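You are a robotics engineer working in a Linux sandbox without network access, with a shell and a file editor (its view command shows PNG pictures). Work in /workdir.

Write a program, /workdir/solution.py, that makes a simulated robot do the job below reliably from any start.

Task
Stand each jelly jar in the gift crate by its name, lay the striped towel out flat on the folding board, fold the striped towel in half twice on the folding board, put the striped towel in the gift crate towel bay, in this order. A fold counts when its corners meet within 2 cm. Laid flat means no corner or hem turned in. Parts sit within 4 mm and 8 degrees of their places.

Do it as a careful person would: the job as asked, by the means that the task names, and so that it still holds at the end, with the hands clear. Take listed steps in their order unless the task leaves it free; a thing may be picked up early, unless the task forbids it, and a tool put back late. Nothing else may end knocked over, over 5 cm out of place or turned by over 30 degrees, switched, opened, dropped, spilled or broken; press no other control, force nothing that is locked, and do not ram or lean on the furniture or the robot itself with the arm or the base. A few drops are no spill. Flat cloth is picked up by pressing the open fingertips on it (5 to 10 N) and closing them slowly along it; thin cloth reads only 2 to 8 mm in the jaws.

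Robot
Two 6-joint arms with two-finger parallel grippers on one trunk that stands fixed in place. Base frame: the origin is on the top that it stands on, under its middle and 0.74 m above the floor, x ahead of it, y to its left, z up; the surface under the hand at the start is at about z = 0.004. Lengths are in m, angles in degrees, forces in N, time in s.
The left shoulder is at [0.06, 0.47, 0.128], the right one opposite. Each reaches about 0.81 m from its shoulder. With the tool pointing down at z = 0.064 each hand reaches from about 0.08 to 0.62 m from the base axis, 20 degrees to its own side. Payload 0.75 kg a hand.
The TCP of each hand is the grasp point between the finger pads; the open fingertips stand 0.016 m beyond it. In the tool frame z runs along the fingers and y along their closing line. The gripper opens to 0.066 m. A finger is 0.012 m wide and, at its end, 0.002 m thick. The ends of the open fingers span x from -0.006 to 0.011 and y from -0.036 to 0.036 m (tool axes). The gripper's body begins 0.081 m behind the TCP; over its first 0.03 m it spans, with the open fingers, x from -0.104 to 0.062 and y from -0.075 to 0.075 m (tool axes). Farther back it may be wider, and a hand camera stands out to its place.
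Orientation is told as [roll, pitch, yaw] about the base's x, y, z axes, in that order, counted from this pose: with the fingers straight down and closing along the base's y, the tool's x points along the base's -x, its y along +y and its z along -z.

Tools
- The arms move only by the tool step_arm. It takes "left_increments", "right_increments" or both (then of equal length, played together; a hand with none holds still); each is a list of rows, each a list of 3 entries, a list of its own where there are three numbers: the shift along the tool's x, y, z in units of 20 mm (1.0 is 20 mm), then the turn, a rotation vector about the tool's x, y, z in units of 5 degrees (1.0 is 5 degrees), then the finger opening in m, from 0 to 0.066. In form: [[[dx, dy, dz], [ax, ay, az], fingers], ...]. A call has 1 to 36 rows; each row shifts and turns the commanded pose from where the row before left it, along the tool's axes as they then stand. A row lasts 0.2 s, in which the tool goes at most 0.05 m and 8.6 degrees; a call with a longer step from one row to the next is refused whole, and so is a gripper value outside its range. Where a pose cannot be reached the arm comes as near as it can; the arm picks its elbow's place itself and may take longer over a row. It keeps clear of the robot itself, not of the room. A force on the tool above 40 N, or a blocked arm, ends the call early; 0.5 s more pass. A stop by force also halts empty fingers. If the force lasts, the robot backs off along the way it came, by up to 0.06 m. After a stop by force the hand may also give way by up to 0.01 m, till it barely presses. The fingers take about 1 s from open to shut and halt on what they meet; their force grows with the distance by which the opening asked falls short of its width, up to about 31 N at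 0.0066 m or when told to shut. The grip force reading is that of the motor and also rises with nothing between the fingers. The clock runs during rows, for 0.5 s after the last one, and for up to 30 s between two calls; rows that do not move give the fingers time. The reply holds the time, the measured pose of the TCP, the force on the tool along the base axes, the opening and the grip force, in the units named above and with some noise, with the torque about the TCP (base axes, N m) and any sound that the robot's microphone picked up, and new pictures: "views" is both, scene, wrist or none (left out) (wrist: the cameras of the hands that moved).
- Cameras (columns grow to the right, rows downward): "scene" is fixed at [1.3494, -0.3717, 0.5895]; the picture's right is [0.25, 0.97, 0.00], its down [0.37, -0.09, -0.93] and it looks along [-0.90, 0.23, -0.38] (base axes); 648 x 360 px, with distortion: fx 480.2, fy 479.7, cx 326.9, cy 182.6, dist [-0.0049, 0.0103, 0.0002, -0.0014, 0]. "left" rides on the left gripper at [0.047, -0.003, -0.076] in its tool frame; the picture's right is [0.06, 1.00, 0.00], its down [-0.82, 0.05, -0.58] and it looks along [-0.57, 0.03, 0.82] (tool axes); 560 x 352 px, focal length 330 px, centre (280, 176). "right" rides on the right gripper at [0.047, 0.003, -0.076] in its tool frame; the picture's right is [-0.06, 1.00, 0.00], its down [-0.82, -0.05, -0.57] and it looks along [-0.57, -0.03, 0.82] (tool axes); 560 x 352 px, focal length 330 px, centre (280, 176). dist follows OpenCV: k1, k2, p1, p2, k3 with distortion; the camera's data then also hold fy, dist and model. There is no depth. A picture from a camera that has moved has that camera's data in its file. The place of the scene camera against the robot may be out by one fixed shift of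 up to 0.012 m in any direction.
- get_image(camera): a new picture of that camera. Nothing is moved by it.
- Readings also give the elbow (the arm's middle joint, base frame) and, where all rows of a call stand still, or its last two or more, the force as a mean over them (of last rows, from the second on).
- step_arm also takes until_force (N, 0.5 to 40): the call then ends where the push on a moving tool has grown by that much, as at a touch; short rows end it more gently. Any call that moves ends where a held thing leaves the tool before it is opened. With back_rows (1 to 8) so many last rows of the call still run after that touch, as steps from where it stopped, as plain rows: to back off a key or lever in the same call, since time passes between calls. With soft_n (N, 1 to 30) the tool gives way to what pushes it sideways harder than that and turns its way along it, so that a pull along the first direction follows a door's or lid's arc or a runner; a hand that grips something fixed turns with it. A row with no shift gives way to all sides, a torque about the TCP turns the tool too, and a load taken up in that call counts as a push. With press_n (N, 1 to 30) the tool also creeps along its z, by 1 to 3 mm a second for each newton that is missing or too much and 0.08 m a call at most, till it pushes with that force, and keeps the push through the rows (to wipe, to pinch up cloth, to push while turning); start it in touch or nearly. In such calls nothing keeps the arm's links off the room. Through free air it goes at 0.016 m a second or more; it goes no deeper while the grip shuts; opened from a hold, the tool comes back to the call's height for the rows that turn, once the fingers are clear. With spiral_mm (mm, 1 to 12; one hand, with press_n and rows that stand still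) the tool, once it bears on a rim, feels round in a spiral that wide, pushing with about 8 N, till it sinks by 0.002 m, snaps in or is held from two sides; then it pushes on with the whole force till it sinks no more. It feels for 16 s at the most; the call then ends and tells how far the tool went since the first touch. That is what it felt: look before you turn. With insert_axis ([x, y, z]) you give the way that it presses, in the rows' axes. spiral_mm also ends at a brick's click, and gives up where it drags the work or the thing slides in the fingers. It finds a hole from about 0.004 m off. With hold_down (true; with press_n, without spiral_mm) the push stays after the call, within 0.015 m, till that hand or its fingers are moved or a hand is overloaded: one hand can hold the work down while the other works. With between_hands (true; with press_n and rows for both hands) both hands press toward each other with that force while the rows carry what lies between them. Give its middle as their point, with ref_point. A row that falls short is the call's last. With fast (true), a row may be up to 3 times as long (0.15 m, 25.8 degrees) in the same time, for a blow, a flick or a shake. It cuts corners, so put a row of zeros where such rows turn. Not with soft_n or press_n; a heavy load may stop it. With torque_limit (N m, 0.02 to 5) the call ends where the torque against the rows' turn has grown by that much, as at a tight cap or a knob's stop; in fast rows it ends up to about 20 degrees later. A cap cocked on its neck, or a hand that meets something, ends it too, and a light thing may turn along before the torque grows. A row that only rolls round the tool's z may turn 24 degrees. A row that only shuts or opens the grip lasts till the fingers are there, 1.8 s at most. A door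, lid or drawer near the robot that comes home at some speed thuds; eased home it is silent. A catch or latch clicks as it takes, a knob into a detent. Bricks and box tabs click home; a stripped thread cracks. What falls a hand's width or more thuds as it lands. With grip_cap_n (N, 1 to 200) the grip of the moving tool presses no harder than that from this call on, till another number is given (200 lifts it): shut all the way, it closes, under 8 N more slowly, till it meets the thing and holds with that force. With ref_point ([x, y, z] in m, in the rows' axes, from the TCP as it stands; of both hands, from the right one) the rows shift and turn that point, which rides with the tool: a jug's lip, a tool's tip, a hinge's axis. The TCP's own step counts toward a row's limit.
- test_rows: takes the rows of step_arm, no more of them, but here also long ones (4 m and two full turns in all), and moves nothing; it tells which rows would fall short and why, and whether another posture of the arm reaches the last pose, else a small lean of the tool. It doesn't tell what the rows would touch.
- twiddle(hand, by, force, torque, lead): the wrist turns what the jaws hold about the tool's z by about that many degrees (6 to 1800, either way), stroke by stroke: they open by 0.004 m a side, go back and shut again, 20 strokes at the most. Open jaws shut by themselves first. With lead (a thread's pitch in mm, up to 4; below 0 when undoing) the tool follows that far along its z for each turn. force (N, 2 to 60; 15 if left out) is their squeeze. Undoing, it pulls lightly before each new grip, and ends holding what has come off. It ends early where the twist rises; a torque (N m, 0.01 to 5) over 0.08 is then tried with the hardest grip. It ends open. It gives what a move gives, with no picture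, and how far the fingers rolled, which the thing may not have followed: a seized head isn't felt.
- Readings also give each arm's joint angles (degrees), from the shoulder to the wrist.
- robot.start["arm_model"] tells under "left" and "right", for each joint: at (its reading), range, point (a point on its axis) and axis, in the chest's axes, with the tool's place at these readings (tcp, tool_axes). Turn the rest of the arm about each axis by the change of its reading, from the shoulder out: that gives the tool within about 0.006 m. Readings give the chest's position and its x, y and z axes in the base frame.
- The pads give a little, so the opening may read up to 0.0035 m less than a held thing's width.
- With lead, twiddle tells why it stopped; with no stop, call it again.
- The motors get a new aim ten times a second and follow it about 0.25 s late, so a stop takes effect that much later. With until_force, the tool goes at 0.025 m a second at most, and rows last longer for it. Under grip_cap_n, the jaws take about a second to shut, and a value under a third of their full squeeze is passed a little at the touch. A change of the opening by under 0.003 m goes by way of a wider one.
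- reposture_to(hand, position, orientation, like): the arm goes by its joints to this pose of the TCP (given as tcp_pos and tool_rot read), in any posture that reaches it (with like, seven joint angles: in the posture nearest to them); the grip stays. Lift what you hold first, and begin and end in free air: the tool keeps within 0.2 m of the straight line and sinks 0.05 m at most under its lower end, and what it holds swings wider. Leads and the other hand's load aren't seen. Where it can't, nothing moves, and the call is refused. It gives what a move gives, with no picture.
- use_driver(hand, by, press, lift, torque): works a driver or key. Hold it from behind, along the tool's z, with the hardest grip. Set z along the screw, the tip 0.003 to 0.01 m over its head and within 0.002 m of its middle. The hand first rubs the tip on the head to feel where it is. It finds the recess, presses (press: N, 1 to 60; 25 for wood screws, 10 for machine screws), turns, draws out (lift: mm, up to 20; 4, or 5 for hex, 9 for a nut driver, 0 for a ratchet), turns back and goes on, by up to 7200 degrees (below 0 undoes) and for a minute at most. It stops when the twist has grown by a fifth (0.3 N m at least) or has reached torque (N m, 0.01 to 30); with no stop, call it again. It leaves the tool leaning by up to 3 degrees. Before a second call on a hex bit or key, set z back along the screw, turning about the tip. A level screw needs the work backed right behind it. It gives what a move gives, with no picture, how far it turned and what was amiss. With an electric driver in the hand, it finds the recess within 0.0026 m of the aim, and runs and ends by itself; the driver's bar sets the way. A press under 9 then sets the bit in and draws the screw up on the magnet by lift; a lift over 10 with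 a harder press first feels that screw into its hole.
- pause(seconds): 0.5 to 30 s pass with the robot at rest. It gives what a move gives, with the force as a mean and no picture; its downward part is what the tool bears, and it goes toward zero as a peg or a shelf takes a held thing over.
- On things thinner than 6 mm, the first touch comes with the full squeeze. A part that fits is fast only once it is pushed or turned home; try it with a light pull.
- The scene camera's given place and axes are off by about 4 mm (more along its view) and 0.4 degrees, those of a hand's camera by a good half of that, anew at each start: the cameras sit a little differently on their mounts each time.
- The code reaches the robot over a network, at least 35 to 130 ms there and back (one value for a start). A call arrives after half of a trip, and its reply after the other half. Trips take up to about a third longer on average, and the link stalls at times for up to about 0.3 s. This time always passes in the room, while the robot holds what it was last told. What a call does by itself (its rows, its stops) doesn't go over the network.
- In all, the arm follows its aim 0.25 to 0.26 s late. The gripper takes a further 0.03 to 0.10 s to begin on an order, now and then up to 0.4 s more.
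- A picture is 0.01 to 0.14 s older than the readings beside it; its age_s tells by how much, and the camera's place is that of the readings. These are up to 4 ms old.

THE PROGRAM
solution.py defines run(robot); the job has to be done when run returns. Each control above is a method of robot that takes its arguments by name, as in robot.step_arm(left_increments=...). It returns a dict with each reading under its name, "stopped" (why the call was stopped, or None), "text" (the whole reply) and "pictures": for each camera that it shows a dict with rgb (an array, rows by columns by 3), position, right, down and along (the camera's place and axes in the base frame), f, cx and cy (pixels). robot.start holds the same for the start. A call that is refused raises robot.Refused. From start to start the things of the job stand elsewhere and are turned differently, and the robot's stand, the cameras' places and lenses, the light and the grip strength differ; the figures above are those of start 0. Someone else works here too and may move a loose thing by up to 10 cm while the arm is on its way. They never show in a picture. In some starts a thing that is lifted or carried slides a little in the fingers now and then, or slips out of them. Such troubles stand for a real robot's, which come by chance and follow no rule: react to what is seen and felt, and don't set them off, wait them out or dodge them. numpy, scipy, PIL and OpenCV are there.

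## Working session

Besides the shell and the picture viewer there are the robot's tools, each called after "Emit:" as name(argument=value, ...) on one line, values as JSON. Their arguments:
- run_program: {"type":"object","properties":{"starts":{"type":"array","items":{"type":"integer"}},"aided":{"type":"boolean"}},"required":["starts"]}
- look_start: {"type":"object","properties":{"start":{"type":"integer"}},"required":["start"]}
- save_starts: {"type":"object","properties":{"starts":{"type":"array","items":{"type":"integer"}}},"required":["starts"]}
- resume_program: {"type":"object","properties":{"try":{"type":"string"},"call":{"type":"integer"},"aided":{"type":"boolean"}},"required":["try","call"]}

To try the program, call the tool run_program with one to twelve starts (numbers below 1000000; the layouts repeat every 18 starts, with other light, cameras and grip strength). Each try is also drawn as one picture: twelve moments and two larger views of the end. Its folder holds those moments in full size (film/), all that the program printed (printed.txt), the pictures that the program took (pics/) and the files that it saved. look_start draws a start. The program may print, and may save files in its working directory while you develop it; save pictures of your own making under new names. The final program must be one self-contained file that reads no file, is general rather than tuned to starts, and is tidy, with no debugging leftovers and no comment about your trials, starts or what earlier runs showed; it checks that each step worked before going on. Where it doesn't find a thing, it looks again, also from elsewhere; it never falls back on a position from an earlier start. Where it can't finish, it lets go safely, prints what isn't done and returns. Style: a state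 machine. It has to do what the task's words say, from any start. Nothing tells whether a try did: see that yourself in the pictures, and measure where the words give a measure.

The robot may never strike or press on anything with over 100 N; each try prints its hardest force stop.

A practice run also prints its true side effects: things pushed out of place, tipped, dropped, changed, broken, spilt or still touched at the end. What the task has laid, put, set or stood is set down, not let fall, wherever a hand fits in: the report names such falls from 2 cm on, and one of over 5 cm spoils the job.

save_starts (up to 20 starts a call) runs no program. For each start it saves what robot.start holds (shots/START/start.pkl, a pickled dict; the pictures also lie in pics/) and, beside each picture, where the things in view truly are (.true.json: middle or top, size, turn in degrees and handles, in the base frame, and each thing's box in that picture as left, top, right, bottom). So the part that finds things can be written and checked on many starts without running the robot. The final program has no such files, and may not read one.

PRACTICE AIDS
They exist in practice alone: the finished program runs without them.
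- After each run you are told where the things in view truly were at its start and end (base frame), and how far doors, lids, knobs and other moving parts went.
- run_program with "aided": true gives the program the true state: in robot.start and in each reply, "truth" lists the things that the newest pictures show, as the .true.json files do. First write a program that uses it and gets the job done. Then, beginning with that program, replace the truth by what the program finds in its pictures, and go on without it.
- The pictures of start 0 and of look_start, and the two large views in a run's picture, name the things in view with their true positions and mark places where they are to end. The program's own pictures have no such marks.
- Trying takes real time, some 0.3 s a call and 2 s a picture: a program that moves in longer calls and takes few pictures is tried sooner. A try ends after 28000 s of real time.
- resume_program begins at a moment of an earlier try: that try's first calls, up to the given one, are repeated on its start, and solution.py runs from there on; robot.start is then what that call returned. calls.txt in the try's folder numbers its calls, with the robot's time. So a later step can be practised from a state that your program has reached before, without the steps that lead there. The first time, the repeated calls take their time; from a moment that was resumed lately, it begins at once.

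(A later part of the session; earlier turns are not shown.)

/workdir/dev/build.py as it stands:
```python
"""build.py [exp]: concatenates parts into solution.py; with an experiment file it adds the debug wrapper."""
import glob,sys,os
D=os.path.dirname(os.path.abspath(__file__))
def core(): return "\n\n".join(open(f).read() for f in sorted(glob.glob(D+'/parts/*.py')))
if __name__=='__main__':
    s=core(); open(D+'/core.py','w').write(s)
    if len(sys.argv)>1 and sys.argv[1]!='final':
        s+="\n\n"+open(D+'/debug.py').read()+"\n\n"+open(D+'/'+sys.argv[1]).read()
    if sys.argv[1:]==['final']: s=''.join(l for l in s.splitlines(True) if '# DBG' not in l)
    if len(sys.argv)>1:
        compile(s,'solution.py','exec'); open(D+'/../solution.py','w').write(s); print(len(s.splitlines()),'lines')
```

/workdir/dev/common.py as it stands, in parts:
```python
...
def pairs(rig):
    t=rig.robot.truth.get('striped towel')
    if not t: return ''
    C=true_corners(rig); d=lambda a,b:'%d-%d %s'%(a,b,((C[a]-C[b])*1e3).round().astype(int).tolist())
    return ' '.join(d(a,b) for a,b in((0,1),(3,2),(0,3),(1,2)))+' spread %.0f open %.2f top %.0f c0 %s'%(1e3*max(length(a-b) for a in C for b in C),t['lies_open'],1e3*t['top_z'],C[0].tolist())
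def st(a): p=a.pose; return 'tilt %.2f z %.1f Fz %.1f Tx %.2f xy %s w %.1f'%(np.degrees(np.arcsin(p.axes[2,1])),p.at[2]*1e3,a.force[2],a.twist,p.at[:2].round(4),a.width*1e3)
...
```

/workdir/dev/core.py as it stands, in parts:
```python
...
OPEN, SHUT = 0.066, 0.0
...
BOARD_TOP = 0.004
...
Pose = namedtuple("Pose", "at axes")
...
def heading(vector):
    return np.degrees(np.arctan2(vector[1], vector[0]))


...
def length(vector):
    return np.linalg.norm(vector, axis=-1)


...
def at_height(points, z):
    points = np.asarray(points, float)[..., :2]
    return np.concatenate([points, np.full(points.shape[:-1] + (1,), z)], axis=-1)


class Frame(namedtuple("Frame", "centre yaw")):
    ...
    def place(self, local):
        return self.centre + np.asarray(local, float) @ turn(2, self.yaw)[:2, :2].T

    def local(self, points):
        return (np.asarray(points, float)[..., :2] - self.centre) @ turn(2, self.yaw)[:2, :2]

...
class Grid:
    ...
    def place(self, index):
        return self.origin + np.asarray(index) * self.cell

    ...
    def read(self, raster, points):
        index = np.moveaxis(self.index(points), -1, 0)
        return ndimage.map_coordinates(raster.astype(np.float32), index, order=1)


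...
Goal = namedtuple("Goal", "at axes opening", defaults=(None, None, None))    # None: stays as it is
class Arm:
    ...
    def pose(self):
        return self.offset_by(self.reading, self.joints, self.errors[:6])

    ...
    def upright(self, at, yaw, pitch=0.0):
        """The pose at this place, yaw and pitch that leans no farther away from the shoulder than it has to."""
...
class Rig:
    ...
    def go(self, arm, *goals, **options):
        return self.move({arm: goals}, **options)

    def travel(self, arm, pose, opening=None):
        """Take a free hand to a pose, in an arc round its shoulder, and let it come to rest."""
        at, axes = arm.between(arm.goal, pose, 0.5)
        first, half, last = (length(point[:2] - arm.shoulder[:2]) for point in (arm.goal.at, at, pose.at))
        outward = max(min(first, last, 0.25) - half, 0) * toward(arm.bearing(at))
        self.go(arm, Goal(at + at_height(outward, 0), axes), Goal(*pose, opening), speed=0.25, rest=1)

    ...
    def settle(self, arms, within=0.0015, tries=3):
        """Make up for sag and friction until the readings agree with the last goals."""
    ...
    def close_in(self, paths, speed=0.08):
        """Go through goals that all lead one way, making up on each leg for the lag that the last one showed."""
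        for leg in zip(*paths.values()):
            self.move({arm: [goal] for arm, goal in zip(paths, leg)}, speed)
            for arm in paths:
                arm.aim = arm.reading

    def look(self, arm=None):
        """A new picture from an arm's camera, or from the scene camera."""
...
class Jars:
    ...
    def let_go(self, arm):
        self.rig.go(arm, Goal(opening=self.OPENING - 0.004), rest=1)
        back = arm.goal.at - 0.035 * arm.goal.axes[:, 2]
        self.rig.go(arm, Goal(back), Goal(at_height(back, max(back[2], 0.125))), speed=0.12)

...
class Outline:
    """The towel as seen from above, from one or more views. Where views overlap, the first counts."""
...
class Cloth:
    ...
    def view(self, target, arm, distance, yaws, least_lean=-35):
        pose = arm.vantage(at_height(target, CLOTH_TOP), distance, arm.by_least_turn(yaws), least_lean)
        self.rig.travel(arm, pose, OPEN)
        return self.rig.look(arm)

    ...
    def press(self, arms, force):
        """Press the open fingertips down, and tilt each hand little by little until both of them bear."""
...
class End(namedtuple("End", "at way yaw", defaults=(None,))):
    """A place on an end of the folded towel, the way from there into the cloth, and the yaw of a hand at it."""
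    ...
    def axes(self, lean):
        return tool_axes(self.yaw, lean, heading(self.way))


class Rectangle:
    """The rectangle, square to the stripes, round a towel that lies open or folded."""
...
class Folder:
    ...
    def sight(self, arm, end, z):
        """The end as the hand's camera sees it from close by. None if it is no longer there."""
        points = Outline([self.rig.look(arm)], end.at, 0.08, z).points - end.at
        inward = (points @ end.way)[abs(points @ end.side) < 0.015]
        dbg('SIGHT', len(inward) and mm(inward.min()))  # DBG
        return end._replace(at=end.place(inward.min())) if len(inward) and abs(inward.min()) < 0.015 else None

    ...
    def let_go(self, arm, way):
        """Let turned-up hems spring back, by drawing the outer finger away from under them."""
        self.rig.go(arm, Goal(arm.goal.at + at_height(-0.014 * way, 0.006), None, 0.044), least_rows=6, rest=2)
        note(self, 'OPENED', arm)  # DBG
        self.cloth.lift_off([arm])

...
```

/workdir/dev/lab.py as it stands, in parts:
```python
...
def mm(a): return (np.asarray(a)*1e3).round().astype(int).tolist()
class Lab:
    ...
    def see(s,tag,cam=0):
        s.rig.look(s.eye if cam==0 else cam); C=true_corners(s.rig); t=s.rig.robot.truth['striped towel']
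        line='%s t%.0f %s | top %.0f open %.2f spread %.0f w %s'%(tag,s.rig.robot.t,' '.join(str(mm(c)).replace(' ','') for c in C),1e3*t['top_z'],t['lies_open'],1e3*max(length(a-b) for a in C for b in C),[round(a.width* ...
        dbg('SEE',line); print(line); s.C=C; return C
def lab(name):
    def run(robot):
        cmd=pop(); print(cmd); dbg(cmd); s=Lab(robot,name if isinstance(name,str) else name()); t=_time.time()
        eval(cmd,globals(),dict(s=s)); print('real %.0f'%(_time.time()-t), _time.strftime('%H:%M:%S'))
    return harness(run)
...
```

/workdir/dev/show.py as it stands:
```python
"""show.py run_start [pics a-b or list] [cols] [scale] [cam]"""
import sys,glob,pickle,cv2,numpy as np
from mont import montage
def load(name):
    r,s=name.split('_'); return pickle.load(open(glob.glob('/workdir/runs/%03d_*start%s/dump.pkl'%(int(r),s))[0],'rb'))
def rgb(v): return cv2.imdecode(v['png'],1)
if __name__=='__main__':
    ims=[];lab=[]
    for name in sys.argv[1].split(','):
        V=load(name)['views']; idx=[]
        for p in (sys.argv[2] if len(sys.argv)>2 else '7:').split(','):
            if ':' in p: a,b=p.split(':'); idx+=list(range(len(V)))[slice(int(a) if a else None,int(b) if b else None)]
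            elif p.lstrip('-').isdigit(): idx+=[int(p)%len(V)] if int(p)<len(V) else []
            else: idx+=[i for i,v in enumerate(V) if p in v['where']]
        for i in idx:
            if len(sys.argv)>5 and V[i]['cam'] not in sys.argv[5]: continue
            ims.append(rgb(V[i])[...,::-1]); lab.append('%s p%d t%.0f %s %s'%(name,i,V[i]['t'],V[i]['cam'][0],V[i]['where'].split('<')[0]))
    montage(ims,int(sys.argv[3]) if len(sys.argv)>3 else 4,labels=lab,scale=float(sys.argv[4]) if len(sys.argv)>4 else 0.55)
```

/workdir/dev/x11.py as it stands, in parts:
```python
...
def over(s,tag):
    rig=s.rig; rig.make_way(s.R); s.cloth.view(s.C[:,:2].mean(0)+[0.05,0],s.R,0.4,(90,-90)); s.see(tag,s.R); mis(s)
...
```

View /workdir/tmp/m.png

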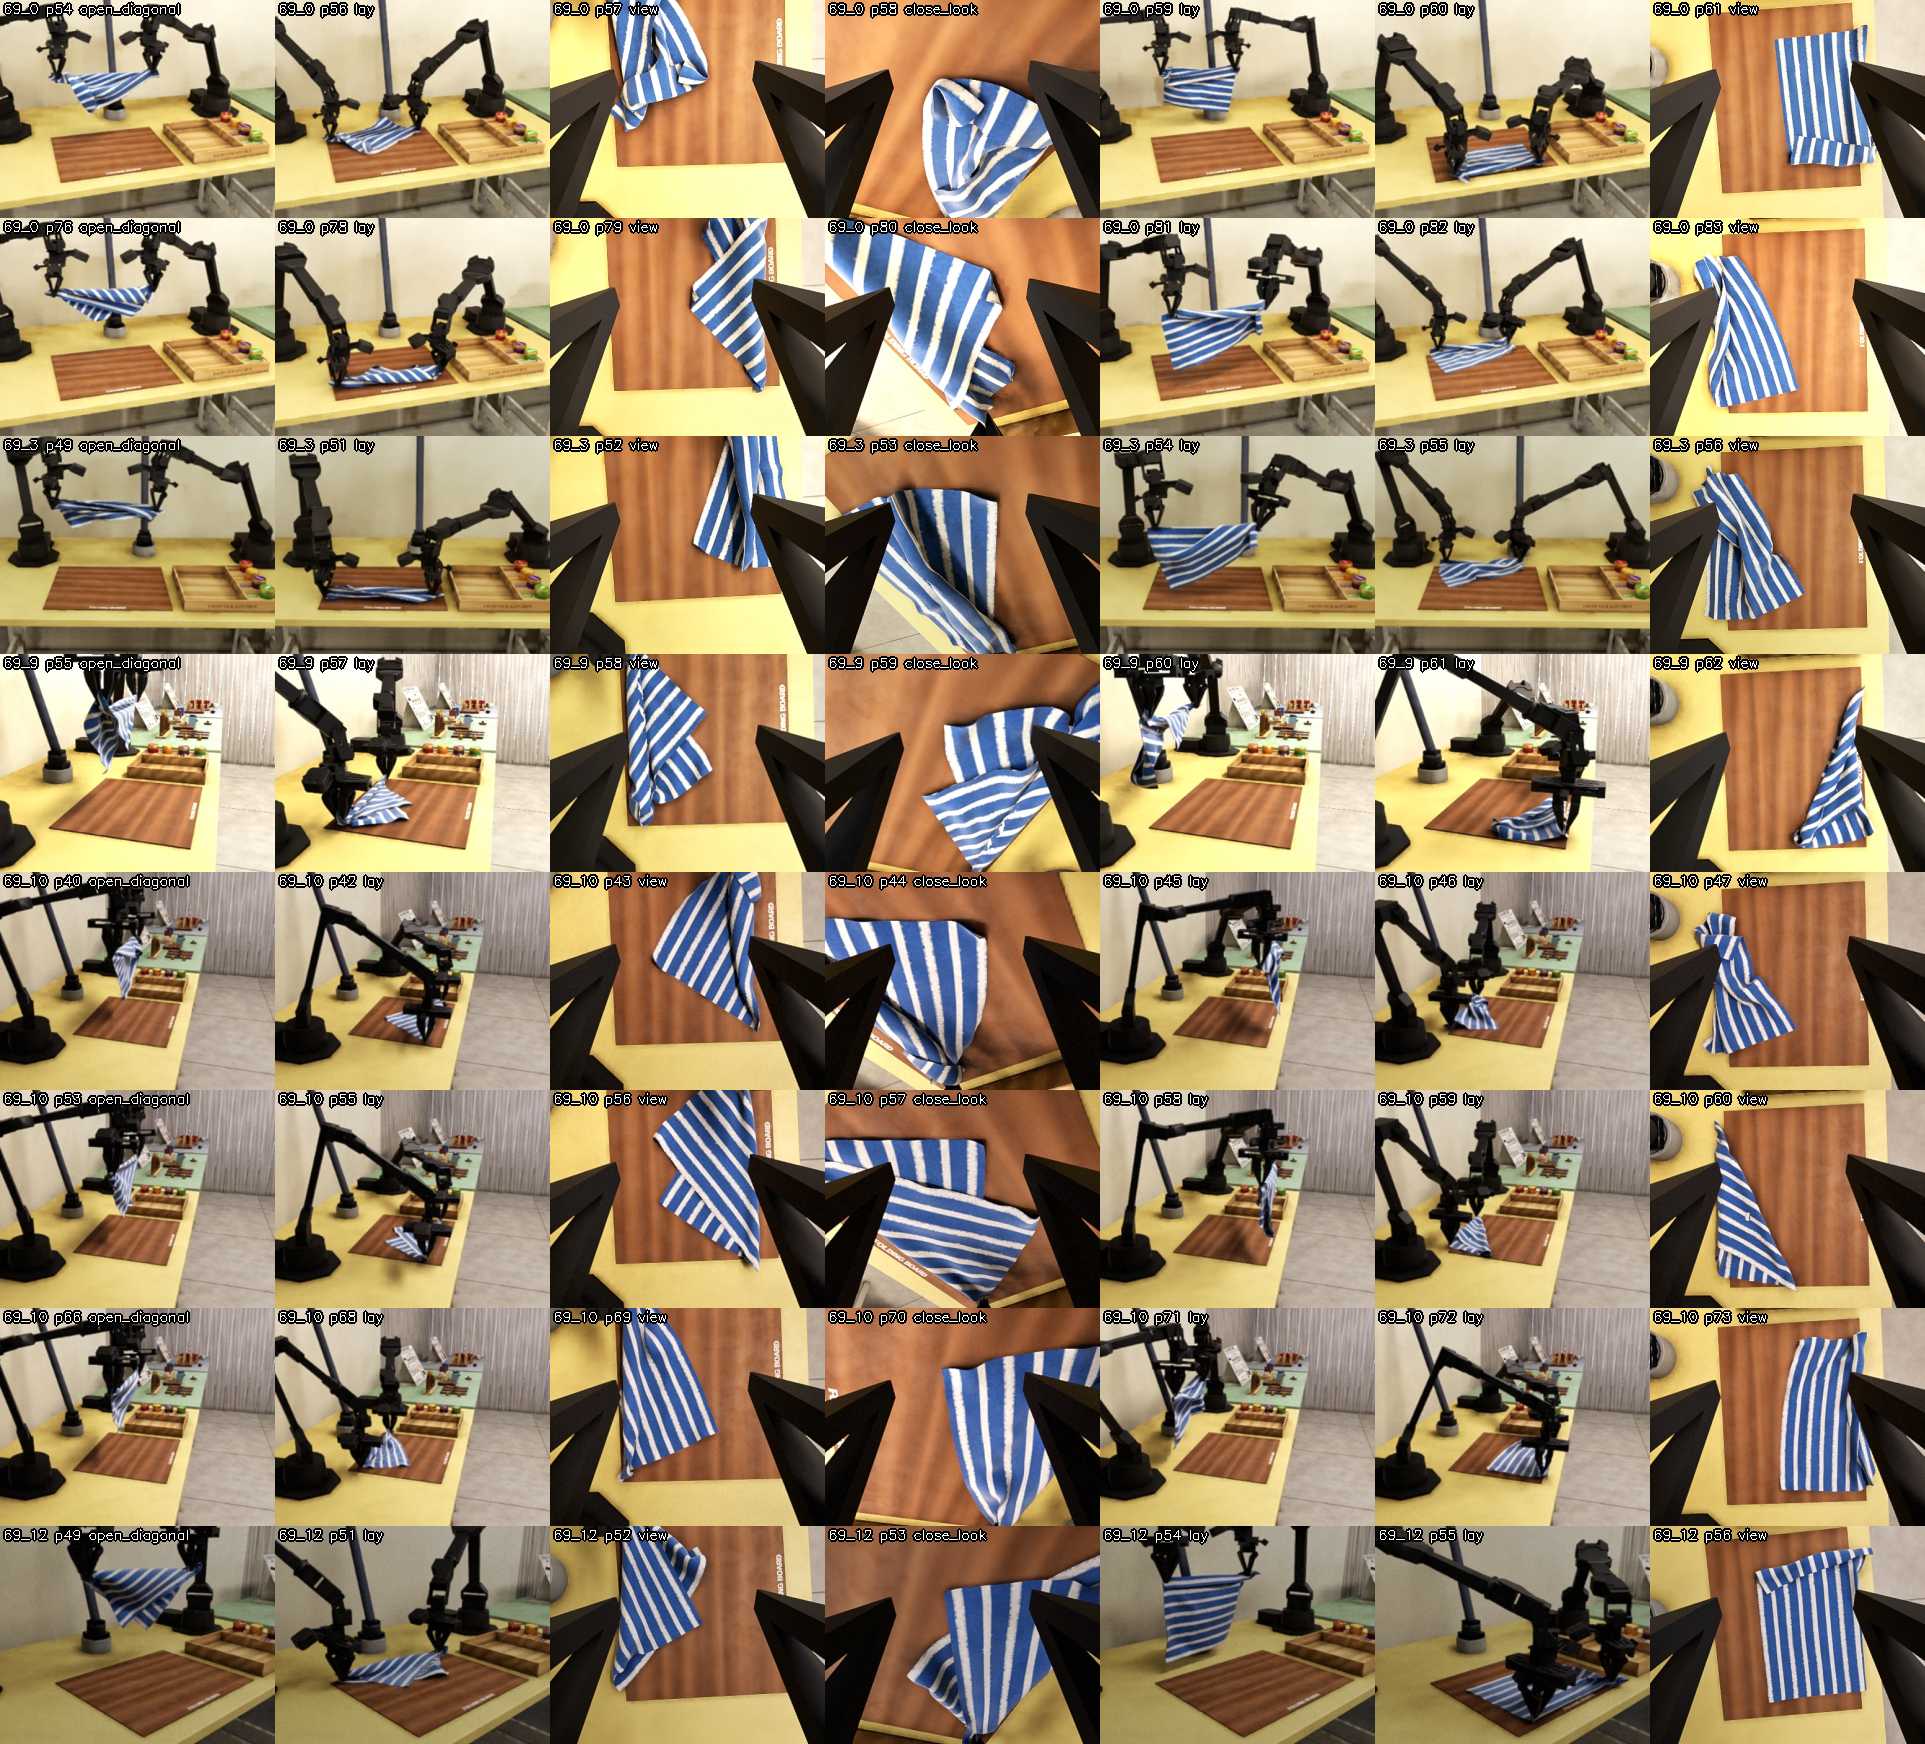

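```bash
cd /workdir/dev; cat > x13.py <<'EOF'
exec(open('/workdir/dev/lab.py').read())
def P(s,tag,cam):
    s.see(tag,cam)
def box_now(s,at,move=True):
    if move: s.cloth.view(at,s.R,0.3,(90,-90))
    return Rectangle(Outline([s.rig.look(s.R)],at,z=0.011))
def straddle(s,arm,end,opening,outside,lean,force,bias,z=0.012):
    rig=s.rig; over=lambda i,z:at_height(end.place(i),BOARD_TOP+z); c=opening/2-outside
    rig.travel(arm,arm.upright(over(c,0.07),end.yaw),opening); end=s.F.sight(arm,end,z) or end
    rig.close_in({arm:[Goal(over(c,z),end.axes(lean)) for z in(0.033,0.019,0.009)]},0.15)
    s.cloth.press([arm],force); print(' pressed',st(arm)); rig.look(arm)
    stop=rig.go(arm,Goal(None,None,SHUT),least_rows=8,rest=2,press_n=force); print(' shut',st(arm),stop); P(s,'shut',arm)
    return end,c
def lift_lay(s,arm,end,c,hang):
    rig=s.rig; pose=lambda i,z,lean:Pose(at_height(end.place(c+i),z),end.axes(lean))
    rig.go(arm,pose(0.1*hang,0.3*hang,5),pose(0.4*hang,0.75*hang,0),pose(0.7*hang,hang+0.035,0),speed=0.1); rig.settle([arm],0.003,1); P(s,'lifted',arm)
    rig.go(arm,pose(hang+0.03,hang+0.03,0),pose(hang+0.02,hang+0.01,3),pose(0.55*hang,0.88*hang,12),pose(0.25*hang,0.55*hang,15),speed=0.09)
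    rig.close_in({arm:[pose(0.012,0.04,15),pose(0,0.02,15)]}); s.F.let_go(arm,end.way)
def trials(s,kind,L):
    at=np.array([0.25,-0.09]); box=box_now(s,at,False); print(pairs(s.rig)[:90])
    for k in L:
        print(kind,k)
        if kind=='T':
            across,along=box.frame.local(box.outline.points).T
            end=End(box.frame.place([np.percentile(across[abs(along)<0.015],0.3),0]),box.across,box.frame.yaw+90); hang=0.11
        else:
            end=box.end(-1); end=end._replace(yaw=heading(end.way)-90); hang=0.16
        end,c=straddle(s,s.R,end,*k); lift_lay(s,s.R,end,c,hang)
        box=box_now(s,box.frame.centre); print('  =>',pairs(s.rig)[:100],mm(box.size))
        if length(s.C[0]-s.C[2])>0.2: break
run=lab('22_11')
EOF
python build.py x13.py; cat > queue.txt <<'EOF'
trials(s,'T',[(0.044,0.01,6,12,0),(0.044,0.01,6,12,0)])
trials(s,'C',[(0.052,0.014,5,12,0,0.014),(0.044,0.014,5,12,0,0.014)])
EOF
```

```text
1933 lines
```

Emit:
resume_program(try="063_start11", call=275, aided=true)

```text
start 11: the program ran to its end; ended at 458 s after 52 calls; force stops 0; side effects: none; picture: runs/070_start11/film.png
truly, at the start (base frame, m): cherry jelly jar middle [0.015, 0.235, 0.032], turned 152.0 degrees; peach jelly jar middle [0.153, 0.11, 0.032], turned -51.0 degrees; grape jelly jar middle [0.081, 0.314, 0.032], turned 58.0 degrees; mint jelly jar middle [0.139, 0.228, 0.032], turned 98.0 degrees; striped towel middle [0.398, -0.468, 0.018], its own corners [[0.317, -0.56, 0.001], [0.326, -0.5, 0.001], [0.388, -0.358, 0.004], [0.419, -0.487, 0.025]], 28% lying open; folding board top [0.31, -0.145, 0.004], turned 90.0 degrees; gift crate towel bay top [0.345, 0.192, 0.006], turned 90.0 degrees; gift crate middle [0.345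, 0.24, 0.021], turned 90.0 degrees
truly, at the end (base frame, m): cherry jelly jar middle [0.254, 0.353, 0.038], turned -146.0 degrees; peach jelly jar middle [0.315, 0.355, 0.038], turned -14.0 degrees; grape jelly jar middle [0.377, 0.355, 0.038], turned 111.0 degrees; mint jelly jar middle [0.439, 0.353, 0.038], turned 130.0 degrees; striped towel middle [0.216, -0.09, 0.011], its own corners [[0.279, 0.008, 0.008], [0.256, -0.003, 0.007], [0.256, -0.002, 0.008], [0.268, -0.018, 0.01]], 27% lying open; folding board top [0.31, -0.145, 0.004], turned 90.0 degrees; gift crate middle [0.345, 0.24, 0.021], turned 90.0 degrees
trials(s,'T',[(0.044,0.01,6,12,0),(0.044,0.01,6,12,0)])
0-1 [-5, 9, 1] 3-2 [5, -13, 1] 0-3 [-4, 19, -2] 1-2 [6, -3, -2] spread 20 open 0.26 top 22
T (0.044, 0.01, 6, 12, 0)
 pressed tilt -3.06 z 3.8 Fz 13.3 Tx 0.35 xy [ 0.1951 -0.0935] w 43.9
 shut tilt -3.61 z 4.8 Fz 12.1 Tx 0.09 xy [ 0.2072 -0.0923] w 8.2 None
shut t396 [298,4,7] [304,-6,7] [298,-3,8] [303,-17,10] | top 43 open 0.23 spread 22 w [8.2]
lifted t400 [308,-17,26] [306,-24,38] [308,-22,42] [308,-29,46] | top 160 open 0.11 spread 23 w [5.4]
  => 0-1 [5, 15, 1] 3-2 [10, -18, 2] 0-3 [-2, 31, -2] 1-2 [3, -2, -1] spread 31 open 0.25 top 34 c0 [0.29 [130, 177]
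T (0.044, 0.01, 6, 12, 0)
 pressed tilt -3.39 z 3.9 Fz 13.2 Tx 0.35 xy [ 0.1868 -0.0905] w 43.9
 shut tilt -3.67 z 5.4 Fz 13.4 Tx 0.02 xy [ 0.1896 -0.087 ] w 7.5 None
shut t439 [284,6,8] [278,-8,7] [275,-7,9] [283,-27,10] | top 54 open 0.23 spread 33 w [7.5]
lifted t443 [266,0,30] [278,-14,54] [283,-12,57] [289,-23,59] | top 180 open 0.10 spread 44 w [3.4]
  => 0-1 [23, 11, 1] 3-2 [12, -16, 2] 0-3 [11, 26, -2] 1-2 [0, -1, -1] spread 28 open 0.27 top 38 c0 [0.2 [141, 174]
real 270 21:29:09
```

Emit:
resume_program(try="063_start11", call=275, aided=true)

```text
start 11: the program ran to its end; ended at 450 s after 51 calls; force stops 0; side effects: none; picture: runs/071_start11/film.png
truly, at the start (base frame, m): cherry jelly jar middle [0.015, 0.235, 0.032], turned 152.0 degrees; peach jelly jar middle [0.153, 0.11, 0.032], turned -51.0 degrees; grape jelly jar middle [0.081, 0.314, 0.032], turned 58.0 degrees; mint jelly jar middle [0.139, 0.228, 0.032], turned 98.0 degrees; striped towel middle [0.398, -0.468, 0.018], its own corners [[0.317, -0.56, 0.001], [0.326, -0.5, 0.001], [0.388, -0.358, 0.004], [0.419, -0.487, 0.025]], 28% lying open; folding board top [0.31, -0.145, 0.004], turned 90.0 degrees; gift crate towel bay top [0.345, 0.192, 0.006], turned 90.0 degrees; gift crate middle [0.345, 0.24, 0.021], turned 90.0 degrees
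truly, at the end (base frame, m): cherry jelly jar middle [0.254, 0.353, 0.038], turned -146.0 degrees; peach jelly jar middle [0.315, 0.355, 0.038], turned -14.0 degrees; grape jelly jar middle [0.377, 0.355, 0.038], turned 111.0 degrees; mint jelly jar middle [0.439, 0.353, 0.038], turned 130.0 degrees; striped towel middle [0.215, -0.111, 0.018], its own corners [[0.231, -0.01, 0.013], [0.182, -0.059, 0.005], [0.189, -0.047, 0.005], [0.238, -0.041, 0.007]], 25% lying open; folding board top [0.31, -0.145, 0.004], turned 90.0 degrees; gift crate middle [0.345, 0.24, 0.021], turned 90.0 degrees
trials(s,'C',[(0.052,0.014,5,12,0,0.014),(0.044,0.014,5,12,0,0.014)])
0-1 [-5, 9, 1] 3-2 [5, -13, 1] 0-3 [-4, 19, -2] 1-2 [6, -3, -2] spread 20 open 0.26 top 22
C (0.052, 0.014, 5, 12, 0, 0.014)
 pressed tilt 2.94 z 4.2 Fz 13.6 Tx -0.02 xy [ 0.2503 -0.1691] w 51.7
 shut tilt 3.46 z 5.3 Fz 14.1 Tx -0.03 xy [ 0.2568 -0.1665] w 5.4 None
shut t394 [301,1,9] [307,-8,7] [295,-5,10] [303,-31,11] | top 39 open 0.25 spread 32 w [5.4]
lifted t398 [270,-53,5] [243,-55,5] [196,-43,14] [240,-49,46] | top 209 open 0.11 spread 75 w [2.0]
  => 0-1 [44, -7, 5] 3-2 [55, -23, -2] 0-3 [31, 28, 2] 1-2 [42, 12, -5] spread 86 open 0.31 top 39 c0 [0. [161, 200]
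C (0.044, 0.014, 5, 12, 0, 0.014)
 pressed tilt 3.11 z 4.0 Fz 14.5 Tx 0.11 xy [ 0.265 -0.186] w 44.2
 shut tilt 3.18 z 4.5 Fz 14.8 Tx -0.02 xy [ 0.2644 -0.181 ] w 6.5 None
shut t432 [275,-6,9] [230,0,5] [190,-14,9] [247,-37,8] | top 45 open 0.30 spread 85 w [6.5]
lifted t436 [285,-67,17] [223,-47,5] [195,-48,5] [256,-54,48] | top 206 open 0.09 spread 93 w [2.0]
  => 0-1 [49, 49, 8] 3-2 [49, 6, 2] 0-3 [-7, 31, 6] 1-2 [-7, -12, 0] spread 70 open 0.25 top 41 c0 [0.231 [164, 194]
real 264 21:34:50
```

```bash
cd /workdir/dev; python show.py 70_11,71_11 '2:7,8:13' 5 0.72
```

```text
(no output)
```

View /workdir/tmp/m.png

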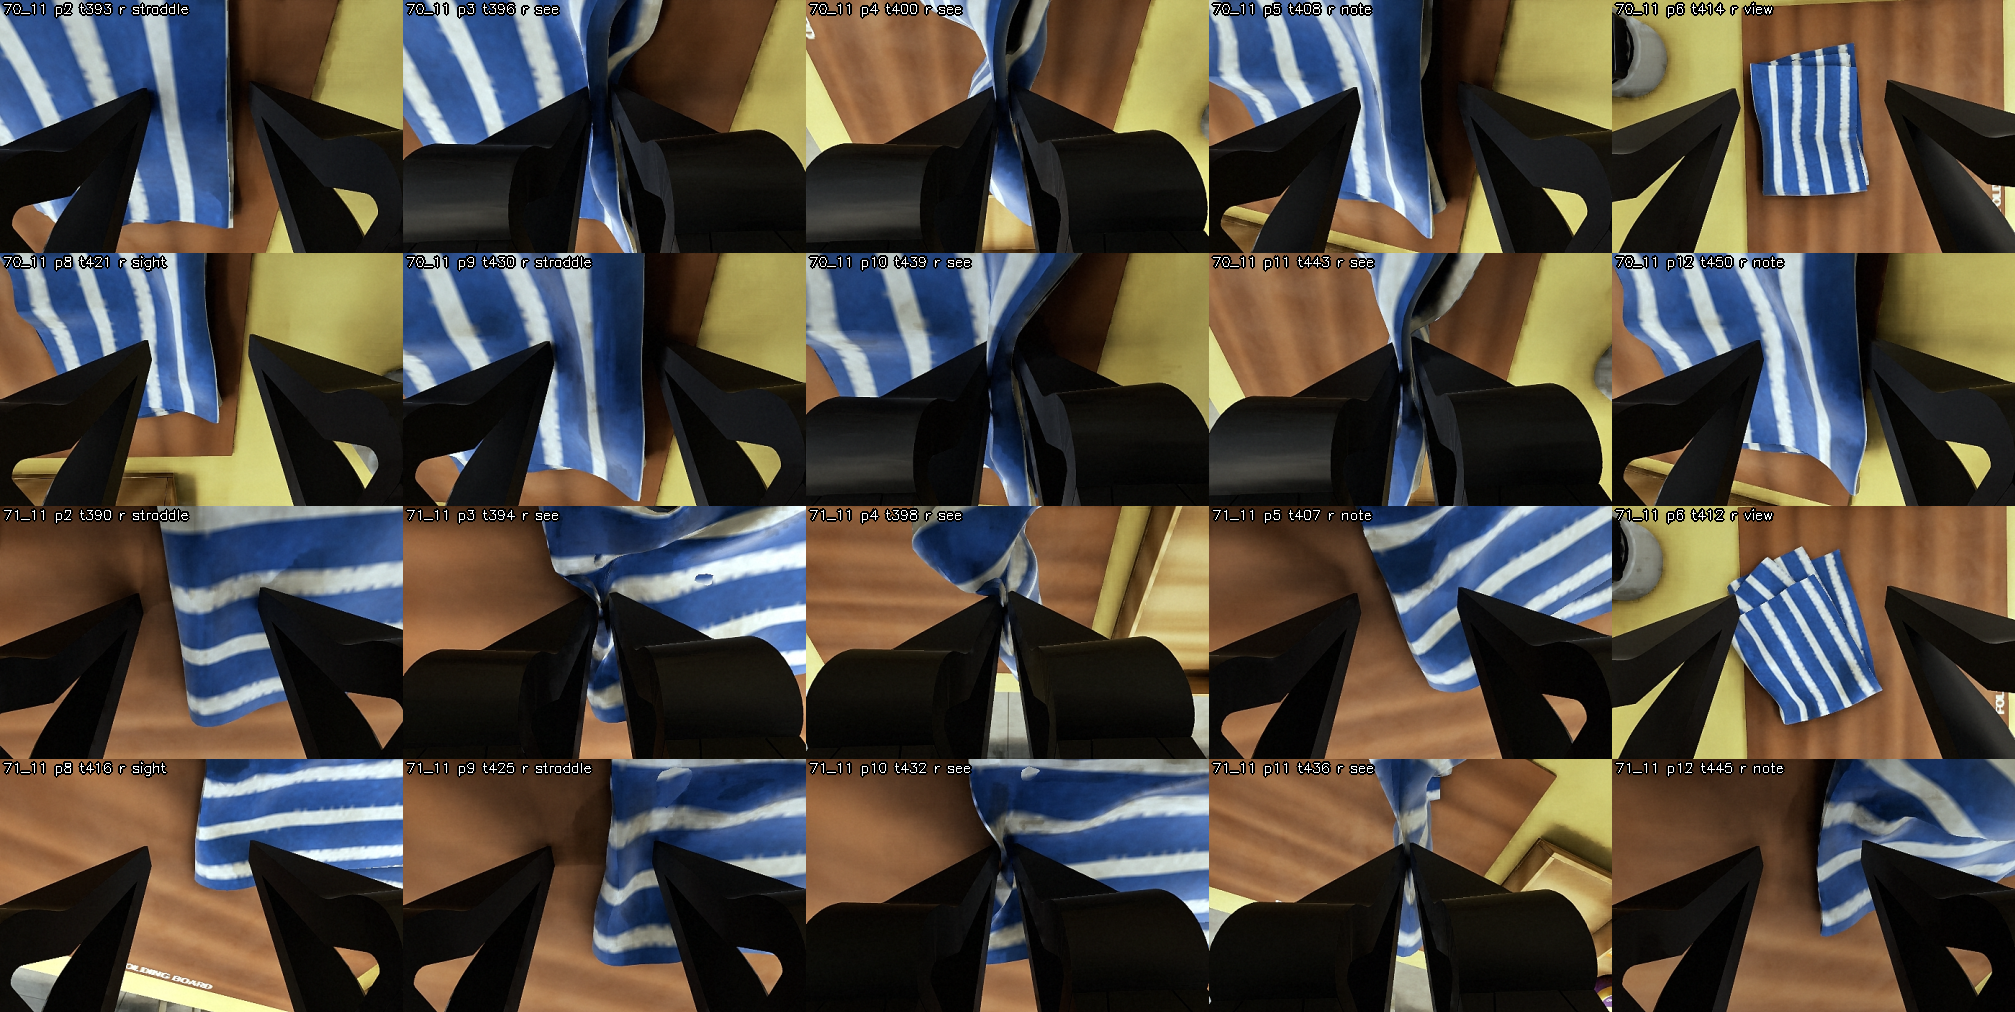

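```bash
cd /workdir/dev; wc -l parts/*; cat parts/70_fold.py
```

```text
   23 parts/00_head.py
  161 parts/10_geometry.py
  260 parts/20_arm.py
   94 parts/30_board.py
  121 parts/33_crate.py
  246 parts/36_jars.py
  121 parts/40_outline.py
  187 parts/50_cloth.py
  248 parts/60_spread.py
  210 parts/70_fold.py
  153 parts/80_job.py
 1824 total
# ---------------------------------------------------------------- folding the towel and putting it away

STRIP_HEIGHT, PACK_HEIGHT = 0.008, 0.011       # about that of the outline after one fold, and after two


class Folder:
    """Folds the towel along its middle line, turns one end over onto the other, and carries it to the bay."""

    SPAN = 0.135                    # from the towel's middle to each hand in the first fold
    RIDGE_OPENING, RIDGE_FORCE = 0.056, 13
    # The way of the ridge to its place, as (distance to go, height, lean). The hems only graze the board at first.
    DESCENT = ((0.205, 0.135, 0), (0.195, 0.122, 4), (0.115, 0.097, 15), (0.085, 0.074, 22),
               (0.05, 0.04, 30), (0.022, 0.017, 30), (0.0, 0.013, 30))
    OVERHANG = 0.013                # of the strip's end beyond the board's rim
    SCOOP_LEAN = 58
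    HELD = 0.013                    # of the turned-over end, beyond the fingertips
    FROM_CORNERS = 0.05             # to where the pack is lifted
    LAST_HEIGHT = 0.03
    TWO_LAYERS, FOUR_LAYERS = 0.002, 0.0033     # the least that the jaws read with them

    def __init__(self, cloth):
        self.cloth, self.rig, self.board = cloth, cloth.rig, cloth.board

    def fold_lengthwise(self, box):
        """Lift the towel by its middle line and lay both halves down together. Tells whether the hands held."""
        rig, cloth, arms = self.rig, self.cloth, self.rig.arms
        crease = np.array([0.205, box.frame.centre[1]])
        ends = {arm: crease + arm.side * (self.SPAN - 0.003) * box.along for arm in arms}
        routes = {arm: [at_height(ends[arm] + to_go * box.across, z) for to_go, z, _ in self.DESCENT] for arm in arms}
        spots = {arm: box.frame.place([0, arm.side * self.SPAN]) for arm in arms}
        held = cloth.pinch({arm: Grip(spots[arm], -arm.side * box.along, opening=self.RIDGE_OPENING, route=routes[arm][2:])
                            for arm in arms}, self.RIDGE_FORCE)
        [rig.look(arm) for arm in arms]; note(self, 'PINCHED')  # DBG
        yaws = {arm: yaw_and_lean(arm.goal.axes)[0] for arm in arms}
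        if held:
            leans = [spin(at_height(-lean * box.along, 0)) for *_, lean in self.DESCENT]
            poses = {arm: [Pose(at, lean @ arm.goal.axes) for at, lean in zip(routes[arm], leans)] for arm in arms}
            poses = {arm: [pose if arm.reaches(pose) else arm.upright(pose.at, yaws[arm]) for pose in poses[arm]] for arm in arms}
            rig.move({arm: [arm.upright(at_height(spots[arm], 0.135), yaws[arm]), poses[arm][0]] for arm in arms}, speed=0.1)
            rig.settle(arms, 0.002, 2)
            note(self, 'UP', rig.right)  # DBG
            rig.move({arm: poses[arm][1:] for arm in arms}, speed=0.09)
            rig.settle(arms, 0.003, 1)
            note(self, 'DOWN', rig.right)  # DBG
            held = all(map(cloth.holds, arms))
        if not held:
            cloth.put_down(arms)
            return False
        ends = {arm: arm.pose.at[:2] for arm in arms}
        self.open_upward(arms)
        rig.move({arm: [Goal(arm.goal.at - 0.04 * arm.goal.axes[:, 2] - at_height(0.005 * box.across, 0))] for arm in arms}, 0.08)
        self.iron({arm: (ends[arm], yaws[arm]) for arm in arms}, -box.across)
        return True

    def open_upward(self, arms):
        """Open leaning hands, with the lower finger staying about where it is."""
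        upward = {arm: arm.goal.axes[:, 1] * np.sign(arm.goal.axes[2, 1]) for arm in arms}
        self.rig.move({arm: [Goal(arm.goal.at + 0.012 * upward[arm], None, 0.028)] for arm in arms}, least_rows=4, rest=2)

    def iron(self, places, way):
        """Stroke the crease flat with shut fingers, outward from each hand's (spot, yaw)."""
        rig, arms = self.rig, list(places)
        poses = {}
        for arm, (spot, yaw) in places.items():
            at = at_height(spot + 0.015 * way, 0.04)
            poses[arm] = Pose(at_height(spot - 0.007 * way, 0.04), (arm.level(at, yaw, 30) or arm.upright(at, yaw)).axes)
        self.cloth.come_down(poses, 0.002, (0.012, 0.0))
        rig.move({arm: [Goal(at_height(spot + 0.012 * way, 0.011))] for arm, (spot, _) in places.items()}, speed=0.03)
        rig.move({arm: [Goal()] for arm in arms}, least_rows=3, press_n=3)
        self.cloth.lift_off(arms)

    def draw_to_rim(self, strip):
        """Slide the strip till its right end stands out over the board's rim. Tells whether it had to be moved."""
        right, end = self.rig.right, strip.end(-1)
        lacking = self.board.local(end.at)[1] + BOARD_HALF[1] + self.OVERHANG
        dbg('OVERHANG', mm(self.OVERHANG - lacking))  # DBG
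        if abs(lacking) < 0.004:
            return False
        spot = end.place(0.08)
        self.cloth.drag({right: spot}, {right: spot - (lacking + 0.004 * np.sign(lacking)) * toward(self.board.yaw + 90)})
        return True

    def sight(self, arm, end, z):
        """The end as the hand's camera sees it from close by. None if it is no longer there."""
        points = Outline([self.rig.look(arm)], end.at, 0.08, z).points - end.at
        inward = (points @ end.way)[abs(points @ end.side) < 0.015]
        dbg('SIGHT', len(inward) and mm(inward.min()))  # DBG
        return end._replace(at=end.place(inward.min())) if len(inward) and abs(inward.min()) < 0.015 else None

    def scoop(self, arm, end):
        """Slide the lower fingertip under an end that stands out over the rim, and shut the hand on both its layers.

        Unlike a pinch from above, this leaves the cloth flat in the jaws. Tells whether the hand holds.
        """
        rig, axes = self.rig, end.axes(self.SCOOP_LEAN)
        closing = axes[:, 1] * np.sign(axes[2, 1])
        goal = lambda inward, z: Goal(at_height(end.place(inward), z) + OPEN / 2 * closing, axes, OPEN)
        press = lambda force, way: dict(press_n=force, insert_axis=(way @ axes).tolist())
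        rig.travel(arm, Pose(*goal(-0.013, 0.06)[:2]), OPEN)
        if not self.sight(arm, end, STRIP_HEIGHT):
            return False
        rig.close_in({arm: [goal(-0.013, z) for z in (0.025, 0.012, 0.005)]}, 0.15)
        rig.go(arm, Goal(), least_rows=4, **press(2, -UP))
        tip(arm, end, 'touch')  # DBG
        rig.go(arm, goal(self.OVERHANG - 0.003, (arm.pose.at - arm.width / 2 * closing)[2]), speed=0.03, **press(2, -UP))
        rig.go(arm, Goal(), least_rows=4, **press(3, at_height(end.way, 0)))       # on to the rim
        tip(arm, end, 'rim'); rig.look(arm)  # DBG
        rig.close_in({arm: [Goal(arm.goal.at + at_height(on * end.way, up), axes) for on, up in ((0, 0.006), (0.005, 0.014))]}, 0.04)
        rig.go(arm, Goal(arm.goal.at - (OPEN / 2 - 0.01) * closing, None, SHUT), least_rows=7, rest=2)
        tip(arm, end, 'shut'); note(self, 'SCOOPED', arm)  # DBG
        return self.cloth.holds(arm) and arm.width > self.TWO_LAYERS

    def back_out(self, arm, end):
        """Let go of an end and draw the lower finger out from under it."""
        self.open_upward([arm])
        self.rig.go(arm, Goal(arm.goal.at + at_height(-0.035 * end.way, 0.012)), speed=0.06)
        self.cloth.lift_off([arm])

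    def fold_across(self, strip):
        """Turn the strip's right end over onto its left one. Tells whether the hand held all the way."""
        rig, right = self.rig, self.rig.right
        first, last = strip.end(-1), strip.end(1)
        first, last = first._replace(yaw=heading(first.way) - 90), last._replace(yaw=heading(last.way) + 90)
        if not self.scoop(right, first):
            self.back_out(right, first)
            return False
        start, finish = at_height(right.pose.at, 0.016), at_height(last.place(self.HELD), 0.019)
        lean = next(lean for lean in range(30, -60, -2) if right.reaches(Pose(finish, last.axes(lean))))

        def arc(angle):
            cosine, sine = toward(angle)
            at = start + (1 - cosine) / 2 * (finish - start) + 0.4 * sine * length(finish - start) * UP
            yaw = first.yaw + angle / 180 * (last.yaw - first.yaw)
            for away in np.interp(angle, [20, 90, 150], [55, 0, -lean]) + np.arange(0, 60, 2):
                pose = Pose(at, tool_axes(yaw, away, yaw + 90))
                if right.reaches(pose):
                    break
            return pose

        rig.go(right, *map(arc, (30, 60, 90)), speed=0.1)
        note(self, 'TOP', right)  # DBG
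        rig.go(right, *map(arc, (120, 150)), speed=0.1)
        rig.close_in({right: [arc(170), arc(180)]})
        rig.settle([right], 0.002, 2)
        note(self, 'TURNED', right); dbg('lean', lean, first, last)  # DBG
        held = self.cloth.holds(right)
        self.back_out(right, last)
        return held

    def lift(self, pack):
        """Lift the pack by its open end with the left hand. Tells whether all its layers hang there.

        One fingertip pins the pack, and the other comes along the board and turns the hems up against it.
        The hand leans more as it shuts, which keeps that fingertip down.
        """
        rig, left, end = self.rig, self.rig.left, pack.end(1, self.FROM_CORNERS)
        end = end._replace(yaw=heading(end.way) - 90)
        over = lambda inward, z: at_height(end.place(inward), BOARD_TOP + z)
        lean = next(lean for lean in range(8, 40, 2) if left.reaches(Pose(over(0.015, 0.02), end.axes(lean))))
        rig.travel(left, left.upright(over(0.011, 0.07), end.yaw), 0.038)
        end = self.sight(left, end, PACK_HEIGHT)
        if end is None:
            return False
        rig.close_in({left: [Goal(over(0.011, z), end.axes(lean)) for z in (0.033, 0.019, 0.01)]}, 0.15)
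        rig.go(left, Goal(), least_rows=5, press_n=7)
        dbg('NOTE pressed', st(left)); rig.look(left)  # DBG
        rig.go(left, *(Goal(left.goal.at + at_height((0.038 - opening) / 2 * end.way, 0), end.axes(max(lean, leaning)), opening)
                       for opening, leaning in ((0.026, 12), (0.014, 20), (SHUT, 22))), least_rows=3, rest=2, press_n=7)
        rig.go(left, Goal(over(0.033, 0.025)), speed=0.08)
        note(self, 'GRASPED', left)  # DBG
        if left.width < self.FOUR_LAYERS:
            rig.close_in({left: [Goal(over(0.03, 0.012))]})
            self.let_go(left, end.way)
            return False
        rig.go(left, Goal(over(0.05, 0.08)), *(left.upright(over(inward, z), end.yaw) for inward, z in ((0.06, 0.16), (-0.04, 0.25))),
               speed=0.1)
        rig.settle([left], 0.004, 1)
        note(self, 'LIFTED', left)  # DBG
        return self.cloth.holds(left)

    def let_go(self, arm, way):
        """Let turned-up hems spring back, by drawing the outer finger away from under them."""
        self.rig.go(arm, Goal(arm.goal.at + at_height(-0.014 * way, 0.006), None, 0.044), least_rows=6, rest=2)
        note(self, 'OPENED', arm)  # DBG
        self.cloth.lift_off([arm])

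    def stow(self, crate):
        """Lay the hanging pack in the bay, crease first. Tells whether the hand held all the way."""
        rig, left = self.rig, self.rig.left
        end = End(crate.place(BAY + [-0.045, TOWEL[0] / 4 - self.FROM_CORNERS]), toward(crate.yaw), crate.yaw - 90)
        pose = lambda inward, z, lean: Pose(at_height(end.place(inward), z), end.axes(lean))
        rig.go(left, pose(0.13, 0.25, 0), pose(0.13, 0.2, 0), speed=0.15)
        rig.settle([left], 0.003, 2)
        rig.go(left, pose(0.115, 0.165, 5), pose(0.06, 0.12, 15), speed=0.08)
        note(self, 'MID', left)  # DBG
        rig.close_in({left: [pose(0.015, 0.07, 24), pose(0, self.LAST_HEIGHT, 24)]})
        note(self, 'IN', left)  # DBG
        held = self.cloth.holds(left)
        self.let_go(left, end.way)
        return held

    def take_out(self, outline, crate):
        """Lift the towel out of the crate and put it on the board. Tells whether the hand held."""
        cloth, left = self.cloth, self.rig.left
        spot = outline.points[length(outline.points - crate.place(BAY)).argmin()]
        held = cloth.pinch({left: Grip(spot, toward(-90))})
        x, y = self.board.place([-0.03, 0.1])
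        held = held and cloth.carry({left: [(*spot, 0.3, -90), (x, y - 0.06, 0.27, -90), (x, y, 0.1, -90)]}, 0.15)
        cloth.put_down([left])
        return held
```

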